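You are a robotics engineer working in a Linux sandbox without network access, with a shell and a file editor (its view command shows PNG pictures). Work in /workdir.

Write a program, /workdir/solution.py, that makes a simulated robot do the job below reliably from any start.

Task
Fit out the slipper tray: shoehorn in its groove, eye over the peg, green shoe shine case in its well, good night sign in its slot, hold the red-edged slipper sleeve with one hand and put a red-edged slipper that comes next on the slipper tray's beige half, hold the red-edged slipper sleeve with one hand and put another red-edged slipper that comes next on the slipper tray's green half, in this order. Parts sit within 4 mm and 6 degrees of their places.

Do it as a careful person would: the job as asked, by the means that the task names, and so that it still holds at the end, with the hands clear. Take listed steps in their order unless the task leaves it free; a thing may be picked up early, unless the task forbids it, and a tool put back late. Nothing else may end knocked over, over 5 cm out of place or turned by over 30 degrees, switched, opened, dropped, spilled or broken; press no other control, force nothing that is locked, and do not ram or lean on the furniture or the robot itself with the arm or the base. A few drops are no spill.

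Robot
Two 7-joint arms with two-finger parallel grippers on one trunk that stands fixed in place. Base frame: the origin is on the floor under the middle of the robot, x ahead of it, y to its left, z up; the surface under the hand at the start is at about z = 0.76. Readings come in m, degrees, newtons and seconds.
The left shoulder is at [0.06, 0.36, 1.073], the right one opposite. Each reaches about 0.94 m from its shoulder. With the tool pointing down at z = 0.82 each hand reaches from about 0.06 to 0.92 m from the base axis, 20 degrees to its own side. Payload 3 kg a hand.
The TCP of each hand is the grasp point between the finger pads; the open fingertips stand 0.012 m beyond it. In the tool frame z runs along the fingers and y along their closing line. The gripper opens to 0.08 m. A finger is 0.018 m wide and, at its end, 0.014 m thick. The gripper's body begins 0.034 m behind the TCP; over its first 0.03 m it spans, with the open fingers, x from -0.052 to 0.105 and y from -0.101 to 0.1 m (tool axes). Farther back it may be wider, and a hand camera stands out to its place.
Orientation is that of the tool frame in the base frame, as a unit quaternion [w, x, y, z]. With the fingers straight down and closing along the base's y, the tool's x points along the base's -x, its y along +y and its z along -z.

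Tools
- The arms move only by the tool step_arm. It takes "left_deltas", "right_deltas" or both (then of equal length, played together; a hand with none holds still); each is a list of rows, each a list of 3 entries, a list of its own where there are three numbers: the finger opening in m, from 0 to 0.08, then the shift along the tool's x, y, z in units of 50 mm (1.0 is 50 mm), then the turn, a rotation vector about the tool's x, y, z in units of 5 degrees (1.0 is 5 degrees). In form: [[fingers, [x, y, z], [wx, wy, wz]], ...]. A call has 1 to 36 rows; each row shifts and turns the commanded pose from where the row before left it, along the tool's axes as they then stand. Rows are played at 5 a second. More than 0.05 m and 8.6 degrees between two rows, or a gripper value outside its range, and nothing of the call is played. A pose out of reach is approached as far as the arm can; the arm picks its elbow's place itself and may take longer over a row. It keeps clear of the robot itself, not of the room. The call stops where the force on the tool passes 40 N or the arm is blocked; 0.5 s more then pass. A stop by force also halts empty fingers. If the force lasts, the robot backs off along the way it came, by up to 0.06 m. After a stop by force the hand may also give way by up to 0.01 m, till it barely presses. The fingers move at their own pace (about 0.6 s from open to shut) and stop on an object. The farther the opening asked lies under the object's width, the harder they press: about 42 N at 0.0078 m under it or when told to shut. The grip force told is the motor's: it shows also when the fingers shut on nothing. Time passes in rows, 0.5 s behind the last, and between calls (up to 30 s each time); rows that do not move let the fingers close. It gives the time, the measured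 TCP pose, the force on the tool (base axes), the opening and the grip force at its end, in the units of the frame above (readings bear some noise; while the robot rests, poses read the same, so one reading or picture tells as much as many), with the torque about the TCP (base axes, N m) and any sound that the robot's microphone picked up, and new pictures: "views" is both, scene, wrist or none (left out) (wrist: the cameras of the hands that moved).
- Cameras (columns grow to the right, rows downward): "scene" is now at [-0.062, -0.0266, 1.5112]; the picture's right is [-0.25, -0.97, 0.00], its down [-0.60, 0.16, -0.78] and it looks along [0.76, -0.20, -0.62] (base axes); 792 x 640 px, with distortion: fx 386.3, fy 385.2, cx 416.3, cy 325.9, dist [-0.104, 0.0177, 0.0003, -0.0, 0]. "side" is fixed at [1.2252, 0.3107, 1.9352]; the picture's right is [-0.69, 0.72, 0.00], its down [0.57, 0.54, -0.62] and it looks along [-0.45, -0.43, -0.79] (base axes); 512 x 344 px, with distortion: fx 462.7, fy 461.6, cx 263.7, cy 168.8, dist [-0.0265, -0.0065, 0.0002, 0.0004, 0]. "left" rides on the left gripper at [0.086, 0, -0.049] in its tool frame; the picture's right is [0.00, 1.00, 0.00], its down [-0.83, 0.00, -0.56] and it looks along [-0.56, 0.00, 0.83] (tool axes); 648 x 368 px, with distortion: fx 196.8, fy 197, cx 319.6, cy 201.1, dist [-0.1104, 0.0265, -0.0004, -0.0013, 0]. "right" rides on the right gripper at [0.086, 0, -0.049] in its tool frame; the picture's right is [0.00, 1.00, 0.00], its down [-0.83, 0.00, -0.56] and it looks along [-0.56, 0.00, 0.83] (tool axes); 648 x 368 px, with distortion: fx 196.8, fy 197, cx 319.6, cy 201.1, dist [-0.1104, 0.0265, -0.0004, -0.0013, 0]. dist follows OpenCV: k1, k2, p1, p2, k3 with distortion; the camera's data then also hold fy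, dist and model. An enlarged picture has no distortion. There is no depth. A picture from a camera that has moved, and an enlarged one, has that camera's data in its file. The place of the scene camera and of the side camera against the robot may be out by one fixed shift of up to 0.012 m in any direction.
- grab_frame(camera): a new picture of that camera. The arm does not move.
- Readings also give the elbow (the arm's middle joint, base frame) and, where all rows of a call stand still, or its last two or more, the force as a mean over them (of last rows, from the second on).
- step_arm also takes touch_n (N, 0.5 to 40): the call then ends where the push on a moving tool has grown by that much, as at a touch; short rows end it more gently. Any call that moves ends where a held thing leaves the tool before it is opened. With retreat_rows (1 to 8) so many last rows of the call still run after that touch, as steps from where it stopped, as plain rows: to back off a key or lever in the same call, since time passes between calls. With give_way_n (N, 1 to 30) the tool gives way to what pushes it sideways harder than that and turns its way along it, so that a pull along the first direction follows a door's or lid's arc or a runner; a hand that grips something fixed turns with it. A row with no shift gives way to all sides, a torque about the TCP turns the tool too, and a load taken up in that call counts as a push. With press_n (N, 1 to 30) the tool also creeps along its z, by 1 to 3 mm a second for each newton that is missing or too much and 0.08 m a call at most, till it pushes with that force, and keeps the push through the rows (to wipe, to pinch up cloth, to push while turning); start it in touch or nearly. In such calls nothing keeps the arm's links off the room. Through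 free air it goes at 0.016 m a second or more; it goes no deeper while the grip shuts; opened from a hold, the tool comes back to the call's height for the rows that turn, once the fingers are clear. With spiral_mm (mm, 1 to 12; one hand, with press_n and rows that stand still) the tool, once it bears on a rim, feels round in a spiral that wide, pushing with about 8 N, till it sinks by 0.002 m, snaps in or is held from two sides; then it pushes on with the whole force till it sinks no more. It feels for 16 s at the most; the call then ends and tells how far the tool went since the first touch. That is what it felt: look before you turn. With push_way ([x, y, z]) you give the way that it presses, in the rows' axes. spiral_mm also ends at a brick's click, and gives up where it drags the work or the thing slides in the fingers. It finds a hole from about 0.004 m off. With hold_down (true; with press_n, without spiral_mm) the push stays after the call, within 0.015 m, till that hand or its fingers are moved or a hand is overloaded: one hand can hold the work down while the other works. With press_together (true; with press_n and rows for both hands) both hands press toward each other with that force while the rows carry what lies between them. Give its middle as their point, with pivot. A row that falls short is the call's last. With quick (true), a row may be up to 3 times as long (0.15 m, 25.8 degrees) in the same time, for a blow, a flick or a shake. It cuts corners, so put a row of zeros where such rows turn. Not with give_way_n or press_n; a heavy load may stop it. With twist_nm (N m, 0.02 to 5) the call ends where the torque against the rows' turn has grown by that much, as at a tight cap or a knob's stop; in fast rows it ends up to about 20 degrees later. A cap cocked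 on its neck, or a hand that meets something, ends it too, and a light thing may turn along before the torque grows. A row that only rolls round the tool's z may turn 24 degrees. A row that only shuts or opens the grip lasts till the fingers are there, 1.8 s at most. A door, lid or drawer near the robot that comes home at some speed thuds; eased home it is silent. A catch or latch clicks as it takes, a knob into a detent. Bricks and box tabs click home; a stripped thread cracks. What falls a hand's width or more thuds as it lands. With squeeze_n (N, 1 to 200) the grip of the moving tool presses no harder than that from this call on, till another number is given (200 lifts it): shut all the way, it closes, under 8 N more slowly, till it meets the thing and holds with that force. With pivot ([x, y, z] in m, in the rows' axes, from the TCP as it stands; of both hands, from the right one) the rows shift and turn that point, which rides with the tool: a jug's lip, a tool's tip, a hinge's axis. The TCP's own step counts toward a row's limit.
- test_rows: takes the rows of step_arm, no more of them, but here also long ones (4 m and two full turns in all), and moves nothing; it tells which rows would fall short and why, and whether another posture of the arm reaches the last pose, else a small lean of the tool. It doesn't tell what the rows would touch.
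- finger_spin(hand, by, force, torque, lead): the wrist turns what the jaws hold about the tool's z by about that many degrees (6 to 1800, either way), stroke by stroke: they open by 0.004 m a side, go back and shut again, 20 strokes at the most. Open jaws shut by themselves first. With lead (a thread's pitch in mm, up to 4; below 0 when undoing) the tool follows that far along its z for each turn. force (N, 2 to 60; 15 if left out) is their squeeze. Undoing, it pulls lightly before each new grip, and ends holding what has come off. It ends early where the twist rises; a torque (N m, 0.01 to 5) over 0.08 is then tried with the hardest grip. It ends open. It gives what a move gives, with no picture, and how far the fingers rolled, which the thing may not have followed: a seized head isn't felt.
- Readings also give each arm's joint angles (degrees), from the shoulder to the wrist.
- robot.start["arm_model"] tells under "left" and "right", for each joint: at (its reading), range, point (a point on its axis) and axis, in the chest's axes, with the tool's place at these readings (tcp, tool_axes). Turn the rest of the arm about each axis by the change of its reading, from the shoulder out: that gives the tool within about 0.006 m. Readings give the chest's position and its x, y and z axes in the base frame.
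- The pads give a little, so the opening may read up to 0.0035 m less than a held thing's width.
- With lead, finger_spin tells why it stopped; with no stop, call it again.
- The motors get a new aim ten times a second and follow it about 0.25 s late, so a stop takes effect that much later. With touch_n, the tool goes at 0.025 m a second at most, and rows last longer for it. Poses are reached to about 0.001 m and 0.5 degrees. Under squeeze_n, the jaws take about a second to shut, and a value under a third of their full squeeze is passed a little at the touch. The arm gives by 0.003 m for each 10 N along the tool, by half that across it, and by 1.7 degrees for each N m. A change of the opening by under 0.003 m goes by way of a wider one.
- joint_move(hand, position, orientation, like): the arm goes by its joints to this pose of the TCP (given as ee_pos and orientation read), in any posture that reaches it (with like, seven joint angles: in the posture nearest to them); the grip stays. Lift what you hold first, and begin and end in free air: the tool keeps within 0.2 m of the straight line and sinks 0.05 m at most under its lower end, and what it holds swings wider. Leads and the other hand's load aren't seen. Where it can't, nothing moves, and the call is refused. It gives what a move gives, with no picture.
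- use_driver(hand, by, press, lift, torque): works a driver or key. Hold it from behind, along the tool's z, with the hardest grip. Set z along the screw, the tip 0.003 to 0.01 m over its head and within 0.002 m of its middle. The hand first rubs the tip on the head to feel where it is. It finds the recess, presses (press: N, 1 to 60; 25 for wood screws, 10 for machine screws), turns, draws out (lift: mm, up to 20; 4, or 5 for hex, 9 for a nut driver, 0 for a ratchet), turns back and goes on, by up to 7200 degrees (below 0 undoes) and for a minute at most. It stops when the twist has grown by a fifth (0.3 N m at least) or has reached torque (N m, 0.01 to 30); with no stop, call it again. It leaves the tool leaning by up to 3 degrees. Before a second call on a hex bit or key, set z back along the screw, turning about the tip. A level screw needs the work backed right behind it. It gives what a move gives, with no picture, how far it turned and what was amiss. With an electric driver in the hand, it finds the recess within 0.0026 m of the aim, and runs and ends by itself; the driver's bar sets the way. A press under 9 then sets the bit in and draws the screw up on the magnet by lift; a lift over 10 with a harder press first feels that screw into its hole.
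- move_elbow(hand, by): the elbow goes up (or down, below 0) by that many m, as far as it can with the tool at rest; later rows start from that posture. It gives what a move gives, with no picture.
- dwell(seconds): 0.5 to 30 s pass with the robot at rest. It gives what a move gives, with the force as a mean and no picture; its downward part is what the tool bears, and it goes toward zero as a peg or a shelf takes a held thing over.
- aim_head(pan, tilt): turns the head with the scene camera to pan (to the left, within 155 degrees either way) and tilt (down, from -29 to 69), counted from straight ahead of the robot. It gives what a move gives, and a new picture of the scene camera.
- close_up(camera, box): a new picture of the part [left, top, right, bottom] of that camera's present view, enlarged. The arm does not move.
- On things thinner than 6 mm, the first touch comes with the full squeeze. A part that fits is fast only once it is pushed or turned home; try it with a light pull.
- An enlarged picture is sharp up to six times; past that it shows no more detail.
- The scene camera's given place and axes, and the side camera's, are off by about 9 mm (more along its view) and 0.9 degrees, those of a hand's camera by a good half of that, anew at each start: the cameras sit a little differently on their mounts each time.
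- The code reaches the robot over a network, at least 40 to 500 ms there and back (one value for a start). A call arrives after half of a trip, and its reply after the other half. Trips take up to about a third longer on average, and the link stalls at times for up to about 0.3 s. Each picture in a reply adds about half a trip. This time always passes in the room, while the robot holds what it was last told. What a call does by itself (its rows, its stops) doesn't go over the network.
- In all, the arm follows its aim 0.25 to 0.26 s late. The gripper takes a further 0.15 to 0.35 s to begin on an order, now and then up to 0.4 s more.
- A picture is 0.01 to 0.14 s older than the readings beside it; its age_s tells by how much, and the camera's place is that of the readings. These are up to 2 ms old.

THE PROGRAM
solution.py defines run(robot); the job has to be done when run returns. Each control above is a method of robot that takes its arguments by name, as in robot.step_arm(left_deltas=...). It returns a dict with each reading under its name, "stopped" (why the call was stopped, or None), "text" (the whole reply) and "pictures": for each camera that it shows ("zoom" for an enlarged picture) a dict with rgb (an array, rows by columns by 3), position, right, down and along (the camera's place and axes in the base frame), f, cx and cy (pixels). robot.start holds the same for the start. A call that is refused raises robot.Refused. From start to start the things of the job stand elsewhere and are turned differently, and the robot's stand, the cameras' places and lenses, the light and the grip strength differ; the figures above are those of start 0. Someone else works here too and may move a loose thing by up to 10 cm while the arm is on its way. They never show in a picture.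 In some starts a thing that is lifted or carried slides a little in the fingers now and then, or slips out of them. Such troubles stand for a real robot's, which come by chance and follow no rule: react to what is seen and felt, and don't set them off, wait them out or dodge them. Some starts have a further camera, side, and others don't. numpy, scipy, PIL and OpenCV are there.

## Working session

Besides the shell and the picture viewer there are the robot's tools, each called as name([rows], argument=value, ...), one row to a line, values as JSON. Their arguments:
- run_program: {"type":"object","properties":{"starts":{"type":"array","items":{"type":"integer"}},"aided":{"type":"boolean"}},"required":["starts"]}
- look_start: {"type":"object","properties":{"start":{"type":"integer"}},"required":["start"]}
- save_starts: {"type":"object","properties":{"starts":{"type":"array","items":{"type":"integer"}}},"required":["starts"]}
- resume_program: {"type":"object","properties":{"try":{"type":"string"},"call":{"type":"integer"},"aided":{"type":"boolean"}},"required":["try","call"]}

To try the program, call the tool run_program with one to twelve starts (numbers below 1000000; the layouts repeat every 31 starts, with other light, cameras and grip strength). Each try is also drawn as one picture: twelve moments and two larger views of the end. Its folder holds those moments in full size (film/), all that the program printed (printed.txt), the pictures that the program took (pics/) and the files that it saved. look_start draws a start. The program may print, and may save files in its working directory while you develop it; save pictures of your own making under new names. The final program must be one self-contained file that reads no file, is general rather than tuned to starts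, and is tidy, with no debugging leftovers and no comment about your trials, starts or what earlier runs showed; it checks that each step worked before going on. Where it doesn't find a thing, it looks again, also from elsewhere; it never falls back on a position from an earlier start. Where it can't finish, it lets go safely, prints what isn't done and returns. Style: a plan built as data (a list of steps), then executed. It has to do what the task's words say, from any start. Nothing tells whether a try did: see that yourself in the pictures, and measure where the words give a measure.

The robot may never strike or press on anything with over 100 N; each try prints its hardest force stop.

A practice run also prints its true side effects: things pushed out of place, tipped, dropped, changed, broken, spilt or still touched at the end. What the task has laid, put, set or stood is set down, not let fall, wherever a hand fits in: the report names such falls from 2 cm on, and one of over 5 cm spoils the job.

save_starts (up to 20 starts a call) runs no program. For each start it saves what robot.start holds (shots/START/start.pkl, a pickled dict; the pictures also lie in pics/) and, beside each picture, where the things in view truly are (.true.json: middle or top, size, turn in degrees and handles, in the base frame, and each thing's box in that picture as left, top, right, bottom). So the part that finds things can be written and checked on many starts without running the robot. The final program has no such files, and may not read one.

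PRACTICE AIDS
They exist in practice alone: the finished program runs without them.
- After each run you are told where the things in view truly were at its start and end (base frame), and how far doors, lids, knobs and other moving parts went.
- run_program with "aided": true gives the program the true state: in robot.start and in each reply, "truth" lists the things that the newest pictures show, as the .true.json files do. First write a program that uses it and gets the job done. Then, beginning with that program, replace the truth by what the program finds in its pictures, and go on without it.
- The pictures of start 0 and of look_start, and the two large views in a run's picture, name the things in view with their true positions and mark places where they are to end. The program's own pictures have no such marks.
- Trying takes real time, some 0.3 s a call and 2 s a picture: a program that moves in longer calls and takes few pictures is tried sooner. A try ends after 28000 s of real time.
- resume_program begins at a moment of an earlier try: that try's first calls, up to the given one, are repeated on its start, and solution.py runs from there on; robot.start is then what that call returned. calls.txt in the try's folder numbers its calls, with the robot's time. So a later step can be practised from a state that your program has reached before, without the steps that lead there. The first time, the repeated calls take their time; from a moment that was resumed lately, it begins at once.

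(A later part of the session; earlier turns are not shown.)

run_program(starts=[130,131,132,133,134,135,136,137,138,139])

```text
start 130: the program ran to its end; ended at 358 s after 214 calls; force stops 0; side effects: none; picture: runs/053_start130/film.png
truly, at the start (base frame, m): shoehorn middle [0.528, -0.051, 0.768], turned -12.0 degrees; shoe shine case middle [0.626, -0.117, 0.773], turned -101.0 degrees; good night sign middle [0.655, -0.009, 0.792], turned -90.0 degrees; red-edged slipper middle [0.59, 0.246, 0.773]; red-edged slipper sleeve middle [0.59, 0.224, 0.769]; slipper tray's beige half top [0.89, -0.174, 0.765], turned -90.0 degrees; red-edged slipper middle [0.59, 0.245, 0.764]; slipper tray's green half top [0.759, -0.174, 0.765], turned -90.0 degrees; sponge middle [0.755, 0.13, 0.776]; sign holder middle [0.655, -0.009, 0.767], turned -90.0 degrees; coaster middle [0.76, 0.295, 0.763], turned -90.0 degrees; coaster middle [0.76, 0.42, 0.763], turned -90.0 degrees; slipper tray middle [0.834, -0.15, 0.775], turned -90.0 degrees
truly, at the end (base frame, m): shoehorn middle [0.832, 0.004, 0.78], turned -91.0 degrees; shoe shine case middle [0.697, 0.004, 0.785], turned -90.0 degrees; good night sign middle [0.933, -0.175, 0.792], turned -91.0 degrees; red-edged slipper middle [0.853, -0.173, 0.769]; red-edged slipper sleeve middle [0.59, 0.237, 0.774]; slipper tray's beige half top [0.854, -0.175, 0.765], turned -91.0 degrees; red-edged slipper middle [0.723, -0.175, 0.769]; slipper tray's green half top [0.723, -0.173, 0.765], turned -91.0 degrees; coaster middle [0.76, 0.295, 0.763], turned -90.0 degrees; coaster middle [0.76, 0.42, 0.763], turned -90.0 degrees; slipper sleeve middle [0.774, -0.509, 0.769]; grey-edged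 slipper middle [0.776, -0.53, 0.776]; grey-edged slipper middle [0.774, -0.53, 0.764]; sponge middle [0.755, 0.13, 0.776]; slipper tray middle [0.798, -0.15, 0.775], turned -91.0 degrees
The slipper tray is fitted out.

start 131: the program ran to its end; ended at 531 s after 263 calls; force stops 0; side effects: none; picture: runs/053_start131/film.png
truly, at the start (base frame, m): shoehorn middle [0.522, -0.074, 0.768], turned -7.0 degrees; shoe shine case middle [0.625, -0.093, 0.773], turned 157.0 degrees; good night sign middle [0.635, 0.021, 0.792], turned -87.0 degrees; red-edged slipper middle [0.59, 0.246, 0.773]; red-edged slipper sleeve middle [0.59, 0.224, 0.769]; slipper tray's beige half top [0.89, -0.174, 0.765], turned -90.0 degrees; red-edged slipper middle [0.59, 0.245, 0.764]; slipper tray's green half top [0.759, -0.174, 0.765], turned -90.0 degrees; sponge middle [0.755, 0.13, 0.776]; coaster middle [0.76, 0.295, 0.763], turned -90.0 degrees; sign holder middle [0.635, 0.021, 0.767], turned -87.0 degrees; coaster middle [0.76, 0.42, 0.763], turned -90.0 degrees; slipper tray middle [0.834, -0.15, 0.775], turned -90.0 degrees
truly, at the end (base frame, m): shoehorn middle [0.829, 0.002, 0.78], turned -92.0 degrees; shoe shine case middle [0.696, 0.008, 0.785], turned 88.0 degrees; good night sign middle [0.923, -0.178, 0.792], turned -92.0 degrees; red-edged slipper middle [0.847, -0.175, 0.769]; red-edged slipper sleeve middle [0.59, 0.232, 0.772]; slipper tray's beige half top [0.847, -0.176, 0.765], turned -92.0 degrees; red-edged slipper middle [0.573, -0.037, 0.771]; slipper tray's green half top [0.717, -0.171, 0.765], turned -92.0 degrees; coaster middle [0.76, 0.295, 0.763], turned -90.0 degrees; coaster middle [0.76, 0.42, 0.763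], turned -90.0 degrees; slipper sleeve middle [0.774, -0.509, 0.769]; grey-edged slipper middle [0.776, -0.53, 0.776]; grey-edged slipper middle [0.774, -0.531, 0.764]; sponge middle [0.755, 0.13, 0.776]; slipper tray middle [0.792, -0.15, 0.775], turned -92.0 degrees
put the shoe shine case in its well: the right arm did not arrive: stopped in row 11 (right hand): the held thing left the tool; the commanded pose is now the measured one
hold the sleeve and put a slipper on the green half: the right arm did not arrive: stopped in row 16 (right hand): the held thing left the tool; the commanded pose is now the measured one
hold the sleeve and put a slipper on the green half: the fingers did not close on the heel
hold the sleeve and put a slipper on the green half: the fingers met something on their way down to the heel
hold the sleeve and put a slipper on the green half: the fingers met something on their way down to the heel
hold the sleeve and put a slipper on the green half: the fingers met something on their way down to the heel
hold the sleeve and put a slipper on the green half: the fingers met something on their way down to the heel
hold the sleeve and put a slipper on the green half: the fingers met something on their way down to the heel
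hold the sleeve and put a slipper on the green half: the fingers met something on their way down to the heel
hold the sleeve and put a slipper on the green half: the fingers met something on their way down to the heel
Not done: hold the sleeve and put a slipper on the green half

start 132: the program ran to its end; ended at 416 s after 225 calls; force stops 0; side effects: none; picture: runs/053_start132/film.png
truly, at the start (base frame, m): shoehorn middle [0.526, -0.123, 0.768], turned -179.0 degrees; shoe shine case middle [0.615, -0.268, 0.773], turned -137.0 degrees; good night sign middle [0.618, -0.133, 0.792], turned -100.0 degrees; red-edged slipper middle [0.59, 0.146, 0.773]; red-edged slipper sleeve middle [0.59, 0.124, 0.769]; slipper tray's beige half top [0.89, -0.274, 0.765], turned -90.0 degrees; red-edged slipper middle [0.59, 0.145, 0.764]; slipper tray's green half top [0.759, -0.274, 0.765], turned -90.0 degrees; sign holder middle [0.618, -0.133, 0.767], turned -100.0 degrees; coaster middle [0.76, 0.195, 0.763], turned -90.0 degrees; sponge middle [0.755, 0.03, 0.776]; coaster middle [0.76, 0.32, 0.763], turned -90.0 degrees; slipper tray middle [0.834, -0.25, 0.775], turned -90.0 degrees
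truly, at the end (base frame, m): shoehorn middle [0.835, -0.097, 0.78], turned -91.0 degrees; shoe shine case middle [0.699, -0.095, 0.785], turned -90.0 degrees; good night sign middle [0.935, -0.276, 0.792], turned -91.0 degrees; red-edged slipper middle [0.856, -0.275, 0.769]; red-edged slipper sleeve middle [0.597, 0.14, 0.773]; slipper tray's beige half top [0.857, -0.275, 0.765], turned -91.0 degrees; red-edged slipper middle [0.724, -0.274, 0.769]; slipper tray's green half top [0.726, -0.273, 0.765], turned -91.0 degrees; sign holder middle [0.618, -0.133, 0.767], turned -100.0 degrees; coaster middle [0.76, 0.195, 0.763], turned -90.0 degrees; coaster middle [0.76, 0.32, 0.763], turned -90.0 degrees; slipper tray middle [0.8, -0.25, 0.775], turned -91.0 degrees; sponge middle [0.755, 0.03, 0.776]; slipper sleeve middle [0.774, -0.609, 0.769]; grey-edged slipper middle [0.776, -0.63, 0.776]
put the shoe shine case in its well: the right arm did not arrive: stopped in row 9 (right hand): the held thing left the tool; the commanded pose is now the measured one
put the shoe shine case in its well: the case on its side is not where it was
put the shoe shine case in its well: the right arm did not arrive: stopped in row 7 (right hand): the held thing left the tool; the commanded pose is now the measured one
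The slipper tray is fitted out.

start 133: the program ran to its end; ended at 337 s after 166 calls; force stops 0; side effects: none; picture: runs/053_start133/film.png
truly, at the start (base frame, m): shoehorn middle [0.51, -0.294, 0.768], turned 33.0 degrees; shoe shine case middle [0.618, -0.265, 0.773], turned 64.0 degrees; good night sign middle [0.617, -0.157, 0.792], turned -64.0 degrees; red-edged slipper middle [0.59, 0.095, 0.764]; red-edged slipper sleeve middle [0.59, 0.074, 0.769]; slipper tray's beige half top [0.89, -0.324, 0.765], turned -90.0 degrees; red-edged slipper middle [0.59, 0.096, 0.773]; slipper tray's green half top [0.759, -0.324, 0.765], turned -90.0 degrees; sign holder middle [0.617, -0.157, 0.767], turned -64.0 degrees; sponge middle [0.755, -0.02, 0.776]; coaster middle [0.76, 0.145, 0.763], turned -90.0 degrees; coaster middle [0.76, 0.27, 0.763], turned -90.0 degrees
truly, at the end (base frame, m): shoehorn middle [0.829, -0.145, 0.78], turned -91.0 degrees; shoe shine case middle [0.695, -0.144, 0.785], turned 89.0 degrees; good night sign middle [0.932, -0.324, 0.792], turned -91.0 degrees; red-edged slipper middle [0.851, -0.323, 0.769]; red-edged slipper sleeve middle [0.593, 0.08, 0.773]; slipper tray's beige half top [0.852, -0.323, 0.765], turned -91.0 degrees; red-edged slipper middle [0.722, -0.323, 0.769]; slipper tray's green half top [0.721, -0.322, 0.765], turned -91.0 degrees; sign holder middle [0.617, -0.157, 0.767], turned -64.0 degrees; coaster middle [0.76, 0.145, 0.763], turned -90.0 degrees; coaster middle [0.76, 0.27, 0.763], turned -90.0 degrees; slipper tray middle [0.796, -0.299, 0.775], turned -91.0 degrees; sponge middle [0.755, -0.02, 0.776]
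The slipper tray is fitted out.

start 134: the program ran to its end; ended at 356 s after 223 calls; force stops 0; side effects: none; picture: runs/053_start134/film.png
truly, at the start (base frame, m): shoehorn middle [0.479, -0.107, 0.768], turned 0.0 degrees; shoe shine case middle [0.568, -0.212, 0.773], turned 145.0 degrees; good night sign middle [0.595, -0.11, 0.792], turned -66.0 degrees; red-edged slipper middle [0.59, 0.145, 0.764]; red-edged slipper sleeve middle [0.59, 0.124, 0.769]; slipper tray's beige half top [0.89, -0.274, 0.765], turned -90.0 degrees; red-edged slipper middle [0.59, 0.146, 0.773]; slipper tray's green half top [0.759, -0.274, 0.765], turned -90.0 degrees; sign holder middle [0.595, -0.11, 0.767], turned -66.0 degrees; sponge middle [0.755, 0.03, 0.776]; coaster middle [0.76, 0.195, 0.763], turned -90.0 degrees; coaster middle [0.76, 0.32, 0.763], turned -90.0 degrees
truly, at the end (base frame, m): shoehorn middle [0.839, -0.096, 0.78], turned -91.0 degrees; shoe shine case middle [0.707, -0.092, 0.785], turned 89.0 degrees; good night sign middle [0.939, -0.275, 0.792], turned -91.0 degrees; red-edged slipper middle [0.859, -0.274, 0.769]; red-edged slipper sleeve middle [0.591, 0.134, 0.773]; slipper tray's beige half top [0.861, -0.273, 0.765], turned -91.0 degrees; red-edged slipper middle [0.729, -0.27, 0.769]; slipper tray's green half top [0.73, -0.27, 0.765], turned -91.0 degrees; coaster middle [0.76, 0.195, 0.763], turned -90.0 degrees; sign holder middle [0.595, -0.11, 0.767], turned -66.0 degrees; coaster middle [0.76, 0.32, 0.763], turned -90.0 degrees; slipper tray middle [0.805, -0.248, 0.775], turned -91.0 degrees; sponge middle [0.755, 0.03, 0.776]; slipper sleeve middle [0.774, -0.609, 0.769]; grey-edged slipper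 middle [0.776, -0.63, 0.776]
put the shoehorn in its groove, eye over the peg: the right arm did not arrive: stopped in row 35 (right hand): the held thing left the tool; the commanded pose is now the measured one
The slipper tray is fitted out.

start 135: the program ran to its end; ended at 286 s after 161 calls; force stops 0; side effects: none; picture: runs/053_start135/film.png
truly, at the start (base frame, m): shoehorn middle [0.58, -0.35, 0.768], turned -81.0 degrees; shoe shine case middle [0.515, -0.257, 0.773], turned 81.0 degrees; good night sign middle [0.617, -0.168, 0.792], turned -62.0 degrees; red-edged slipper middle [0.59, 0.095, 0.764]; red-edged slipper sleeve middle [0.59, 0.074, 0.769]; slipper tray's beige half top [0.89, -0.324, 0.765], turned -90.0 degrees; red-edged slipper middle [0.59, 0.096, 0.773]; slipper tray's green half top [0.759, -0.324, 0.765], turned -90.0 degrees; sign holder middle [0.617, -0.168, 0.767], turned -62.0 degrees; sponge middle [0.755, -0.02, 0.776]
truly, at the end (base frame, m): shoehorn middle [0.834, -0.144, 0.78], turned -91.0 degrees; shoe shine case middle [0.699, -0.142, 0.785], turned 89.0 degrees; good night sign middle [0.934, -0.324, 0.792], turned -91.0 degrees; red-edged slipper middle [0.855, -0.323, 0.769]; red-edged slipper sleeve middle [0.594, 0.091, 0.774]; slipper tray's beige half top [0.855, -0.323, 0.765], turned -91.0 degrees; red-edged slipper middle [0.723, -0.32, 0.769]; slipper tray's green half top [0.724, -0.321, 0.765], turned -91.0 degrees; sign holder middle [0.617, -0.168, 0.767], turned -62.0 degrees; coaster middle [0.76, 0.145, 0.763], turned -90.0 degrees; coaster middle [0.76, 0.27, 0.763], turned -90.0 degrees; slipper tray middle [0.799, -0.298, 0.775], turned -91.0 degrees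; sponge middle [0.755, -0.02, 0.776]
The slipper tray is fitted out.

start 136: the program ran to its end; ended at 284 s after 174 calls; force stops 0; side effects: none; picture: runs/053_start136/film.png
truly, at the start (base frame, m): shoehorn middle [0.517, -0.14, 0.768], turned 75.0 degrees; shoe shine case middle [0.541, -0.265, 0.773], turned 130.0 degrees; good night sign middle [0.644, -0.226, 0.792], turned -94.0 degrees; red-edged slipper middle [0.59, 0.095, 0.764]; red-edged slipper sleeve middle [0.59, 0.074, 0.769]; slipper tray's beige half top [0.89, -0.324, 0.765], turned -90.0 degrees; red-edged slipper middle [0.59, 0.096, 0.773]; slipper tray's green half top [0.759, -0.324, 0.765], turned -90.0 degrees; coaster middle [0.76, 0.145, 0.763], turned -90.0 degrees; sponge middle [0.755, -0.02, 0.776]; coaster middle [0.76, 0.27, 0.763], turned -90.0 degrees; sign holder middle [0.644, -0.226, 0.767], turned -94.0 degrees
truly, at the end (base frame, m): shoehorn middle [0.833, -0.147, 0.78], turned -92.0 degrees; shoe shine case middle [0.7, -0.144, 0.785], turned 89.0 degrees; good night sign middle [0.934, -0.326, 0.792], turned -91.0 degrees; red-edged slipper middle [0.852, -0.323, 0.769]; red-edged slipper sleeve middle [0.592, 0.082, 0.772]; slipper tray's beige half top [0.855, -0.325, 0.765], turned -91.0 degrees; red-edged slipper middle [0.723, -0.321, 0.769]; slipper tray's green half top [0.724, -0.322, 0.765], turned -91.0 degrees; sign holder middle [0.638, -0.226, 0.767], turned -91.0 degrees; coaster middle [0.76, 0.145, 0.763], turned -90.0 degrees; coaster middle [0.76, 0.27, 0.763], turned -90.0 degrees; slipper tray middle [0.799, -0.3, 0.775], turned -91.0 degrees; sponge middle [0.755, -0.02, 0.776]
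The slipper tray is fitted out.

start 137: the program ran to its end; ended at 330 s after 211 calls; force stops 0; side effects: none; picture: runs/053_start137/film.png
truly, at the start (base frame, m): shoehorn middle [0.538, -0.203, 0.768], turned -165.0 degrees; shoe shine case middle [0.63, -0.301, 0.773], turned -82.0 degrees; good night sign middle [0.632, -0.166, 0.792], turned -97.0 degrees; red-edged slipper middle [0.59, 0.096, 0.773]; red-edged slipper sleeve middle [0.59, 0.074, 0.769]; slipper tray's beige half top [0.89, -0.324, 0.765], turned -90.0 degrees; red-edged slipper middle [0.59, 0.095, 0.764]; slipper tray's green half top [0.759, -0.324, 0.765], turned -90.0 degrees; coaster middle [0.76, 0.145, 0.763], turned -90.0 degrees; coaster middle [0.76, 0.27, 0.763], turned -90.0 degrees; sponge middle [0.755, -0.02, 0.776]; sign holder middle [0.632, -0.166, 0.767], turned -97.0 degrees; slipper tray middle [0.834, -0.3, 0.775], turned -90.0 degrees
truly, at the end (base frame, m): shoehorn middle [0.832, -0.147, 0.78], turned -90.0 degrees; shoe shine case middle [0.696, -0.144, 0.785], turned -90.0 degrees; good night sign middle [0.933, -0.324, 0.792], turned -90.0 degrees; red-edged slipper middle [0.855, -0.324, 0.769]; red-edged slipper sleeve middle [0.592, 0.083, 0.772]; slipper tray's beige half top [0.855, -0.324, 0.765], turned -90.0 degrees; red-edged slipper middle [0.724, -0.324, 0.769]; slipper tray's green half top [0.724, -0.323, 0.765], turned -90.0 degrees; sign holder middle [0.632, -0.166, 0.767], turned -97.0 degrees; coaster middle [0.76, 0.145, 0.763], turned -90.0 degrees; coaster middle [0.76, 0.27, 0.763], turned -90.0 degrees; slipper tray middle [0.798, -0.3, 0.775], turned -90.0 degrees; sponge middle [0.755, -0.02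, 0.776]
hold the sleeve and put a slipper on the green half: the right arm did not arrive: stopped in row 15 (right hand): the held thing left the tool; the commanded pose is now the measured one
The slipper tray is fitted out.

start 138: the program ran to its end; ended at 450 s after 243 calls; force stops 0; side effects: none; picture: runs/053_start138/film.png
truly, at the start (base frame, m): shoehorn middle [0.488, -0.075, 0.768], turned 0.0 degrees; shoe shine case middle [0.546, -0.014, 0.773], turned 5.0 degrees; good night sign middle [0.614, -0.085, 0.792], turned -103.0 degrees; red-edged slipper middle [0.59, 0.246, 0.773]; red-edged slipper sleeve middle [0.59, 0.224, 0.769]; slipper tray's beige half top [0.89, -0.174, 0.765], turned -90.0 degrees; red-edged slipper middle [0.59, 0.245, 0.764]; slipper tray's green half top [0.759, -0.174, 0.765], turned -90.0 degrees; sponge middle [0.755, 0.13, 0.776]; sign holder middle [0.614, -0.085, 0.767], turned -103.0 degrees; coaster middle [0.76, 0.295, 0.763], turned -90.0 degrees; coaster middle [0.76, 0.42, 0.763], turned -90.0 degrees; slipper tray middle [0.834, -0.15, 0.775], turned -90.0 degrees; slipper sleeve middle [0.774, -0.509, 0.769]; grey-edged slipper middle [0.776, -0.53, 0.776]; grey-edged slipper middle [0.774, -0.531, 0.764]
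truly, at the end (base frame, m): shoehorn middle [0.831, 0.003, 0.78], turned -91.0 degrees; shoe shine case middle [0.698, 0.004, 0.785], turned 89.0 degrees; good night sign middle [0.932, -0.177, 0.792], turned -91.0 degrees; red-edged slipper middle [0.853, -0.174, 0.769]; red-edged slipper sleeve middle [0.588, 0.234, 0.772]; slipper tray's beige half top [0.853, -0.176, 0.765], turned -91.0 degrees; red-edged slipper middle [0.721, -0.174, 0.769]; slipper tray's green half top [0.722, -0.174, 0.765], turned -91.0 degrees; coaster middle [0.76, 0.295, 0.763], turned -90.0 degrees; coaster middle [0.76, 0.42, 0.763], turned -90.0 degrees; sign holder middle [0.613, -0.085, 0.767], turned -103.0 degrees; slipper sleeve middle [0.774, -0.509, 0.769]; grey-edged slipper middle [0.776, -0.53, 0.776]; grey-edged slipper middle [0.774, -0.531, 0.764]; sponge middle [0.755, 0.13, 0.776]; slipper tray middle [0.797, -0.151, 0.775], turned -91.0 degrees
put the shoehorn in its groove, eye over the peg: the right arm did not arrive: stopped in row 8 (right hand): the held thing left the tool; the commanded pose is now the measured one
put the shoehorn in its groove, eye over the peg: the right arm did not arrive: stopped in row 1 (right hand): the held thing left the tool; the commanded pose is now the measured one
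put the shoehorn in its groove, eye over the peg: the right arm did not arrive: stopped in row 7 (right hand): the held thing left the tool; the commanded pose is now the measured one
The slipper tray is fitted out.

start 139: the program ran to its end; ended at 297 s after 179 calls; force stops 0; side effects: none; picture: runs/053_start139/film.png
truly, at the start (base frame, m): shoehorn middle [0.516, -0.056, 0.768], turned 3.0 degrees; shoe shine case middle [0.629, -0.224, 0.773], turned -7.0 degrees; good night sign middle [0.619, -0.033, 0.792], turned -70.0 degrees; red-edged slipper middle [0.59, 0.246, 0.773]; red-edged slipper sleeve middle [0.59, 0.224, 0.769]; slipper tray's beige half top [0.89, -0.174, 0.765], turned -90.0 degrees; red-edged slipper middle [0.59, 0.245, 0.764]; slipper tray's green half top [0.759, -0.174, 0.765], turned -90.0 degrees; slipper sleeve middle [0.774, -0.509, 0.769]; sign holder middle [0.619, -0.033, 0.767], turned -70.0 degrees; grey-edged slipper middle [0.776, -0.53, 0.776]; grey-edged slipper middle [0.774, -0.531, 0.764]; slipper tray middle [0.834, -0.15, 0.775], turned -90.0 degrees; coaster middle [0.76, 0.295, 0.763], turned -90.0 degrees; sponge middle [0.755, 0.13, 0.776]
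truly, at the end (base frame, m): shoehorn middle [0.831, 0.004, 0.78], turned -90.0 degrees; shoe shine case middle [0.697, 0.005, 0.785], turned -91.0 degrees; good night sign middle [0.933, -0.175, 0.792], turned -91.0 degrees; red-edged slipper middle [0.852, -0.174, 0.769]; red-edged slipper sleeve middle [0.588, 0.234, 0.772]; slipper tray's beige half top [0.854, -0.175, 0.765], turned -91.0 degrees; red-edged slipper middle [0.722, -0.173, 0.769]; slipper tray's green half top [0.723, -0.173, 0.765], turned -91.0 degrees; coaster middle [0.76, 0.295, 0.763], turned -90.0 degrees; coaster middle [0.76, 0.42, 0.763], turned -90.0 degrees; slipper sleeve middle [0.774, -0.509, 0.769]; grey-edged slipper middle [0.776, -0.53, 0.776]; grey-edged slipper middle [0.774, -0.531, 0.764]; sponge middle [0.755, 0.13, 0.776]; sign holder middle [0.619, -0.035, 0.767], turned -70.0 degrees; slipper tray middle [0.798, -0.15, 0.775], turned -91.0 degrees
put the shoe shine case in its well: the shoe shine case does not lie right in its seat
The slipper tray is fitted out.
```

```bash
cd /workdir && cmp solution.py runs/053_start130/solution.py && echo same && python3 - <<'E'
from PIL import Image, ImageDraw
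import glob
W,H=400,300
S=Image.new('RGB',(4*W,3*H))
for i,s in enumerate(range(130,140)):
    f=sorted(glob.glob(f'runs/053_start{s}/film/*.png'))[-1]
    im=Image.open(f).convert('RGB'); w,h=im.size
    im=im.crop((int(w*.28),int(h*.25),int(w*.86),int(h*.72))).resize((W,H),Image.LANCZOS); ImageDraw.Draw(im).text((4,4),str(s),fill='yellow'); S.paste(im,(i%4*W,i//4*H))
f=sorted(glob.glob('runs/053_start131/pics/*_right.png'))
for k,a in enumerate(f[-2:]): S.paste(Image.open(a).convert('RGB').crop((80,0,570,368)).resize((W,H)),((2+k)*W,2*H))
S.save('view/m.png')
E
```

```text
same
```

View /workdir/view/m.png

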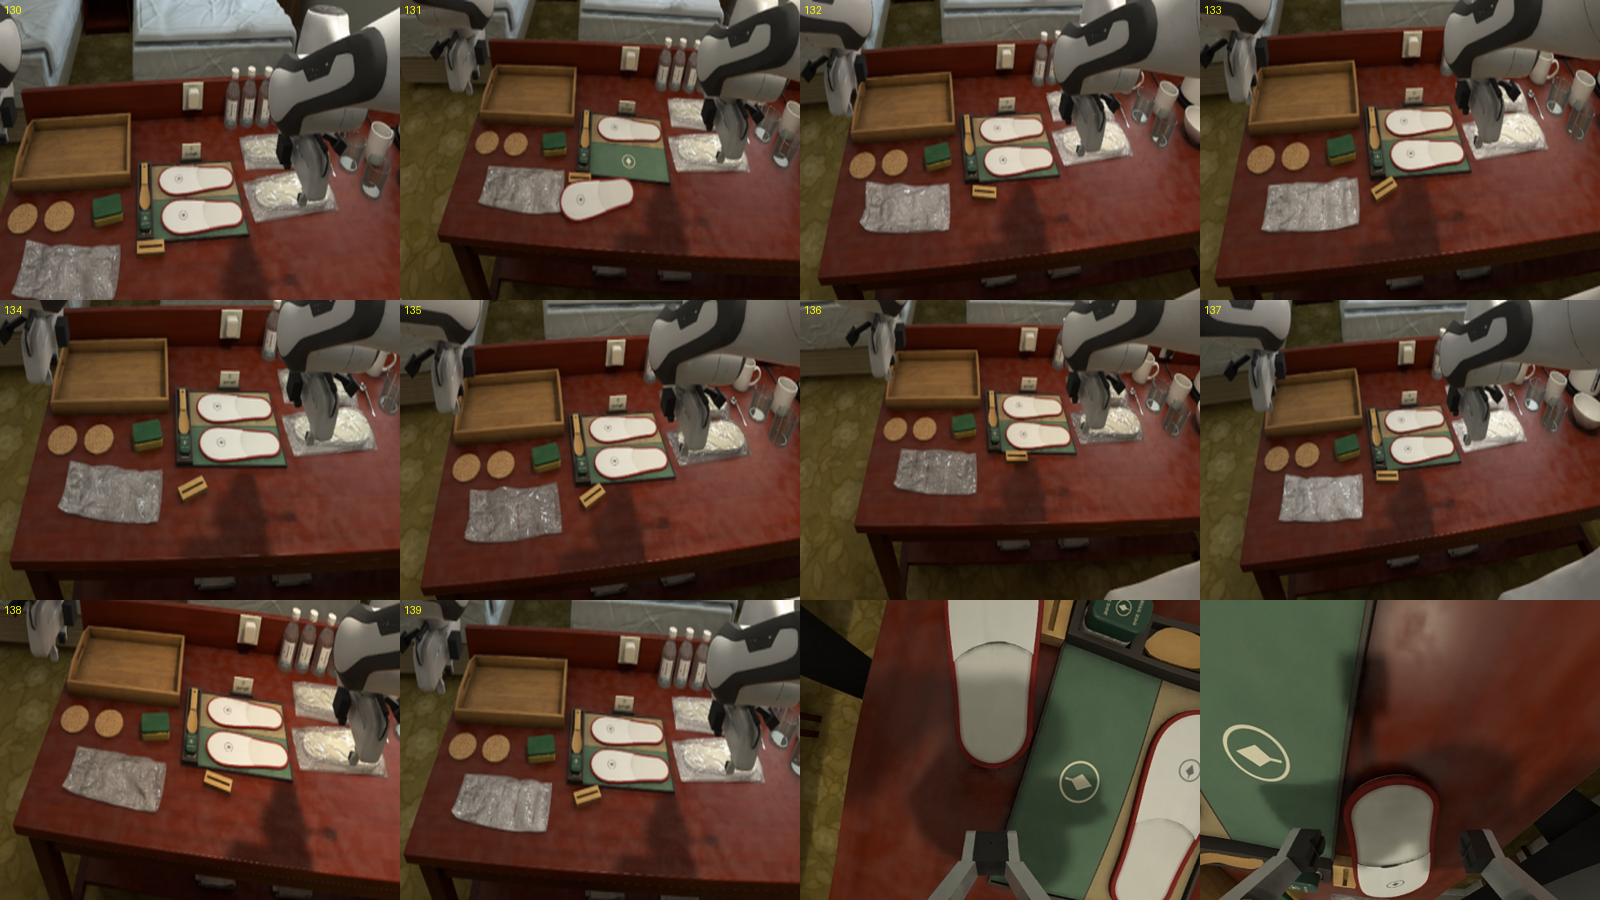

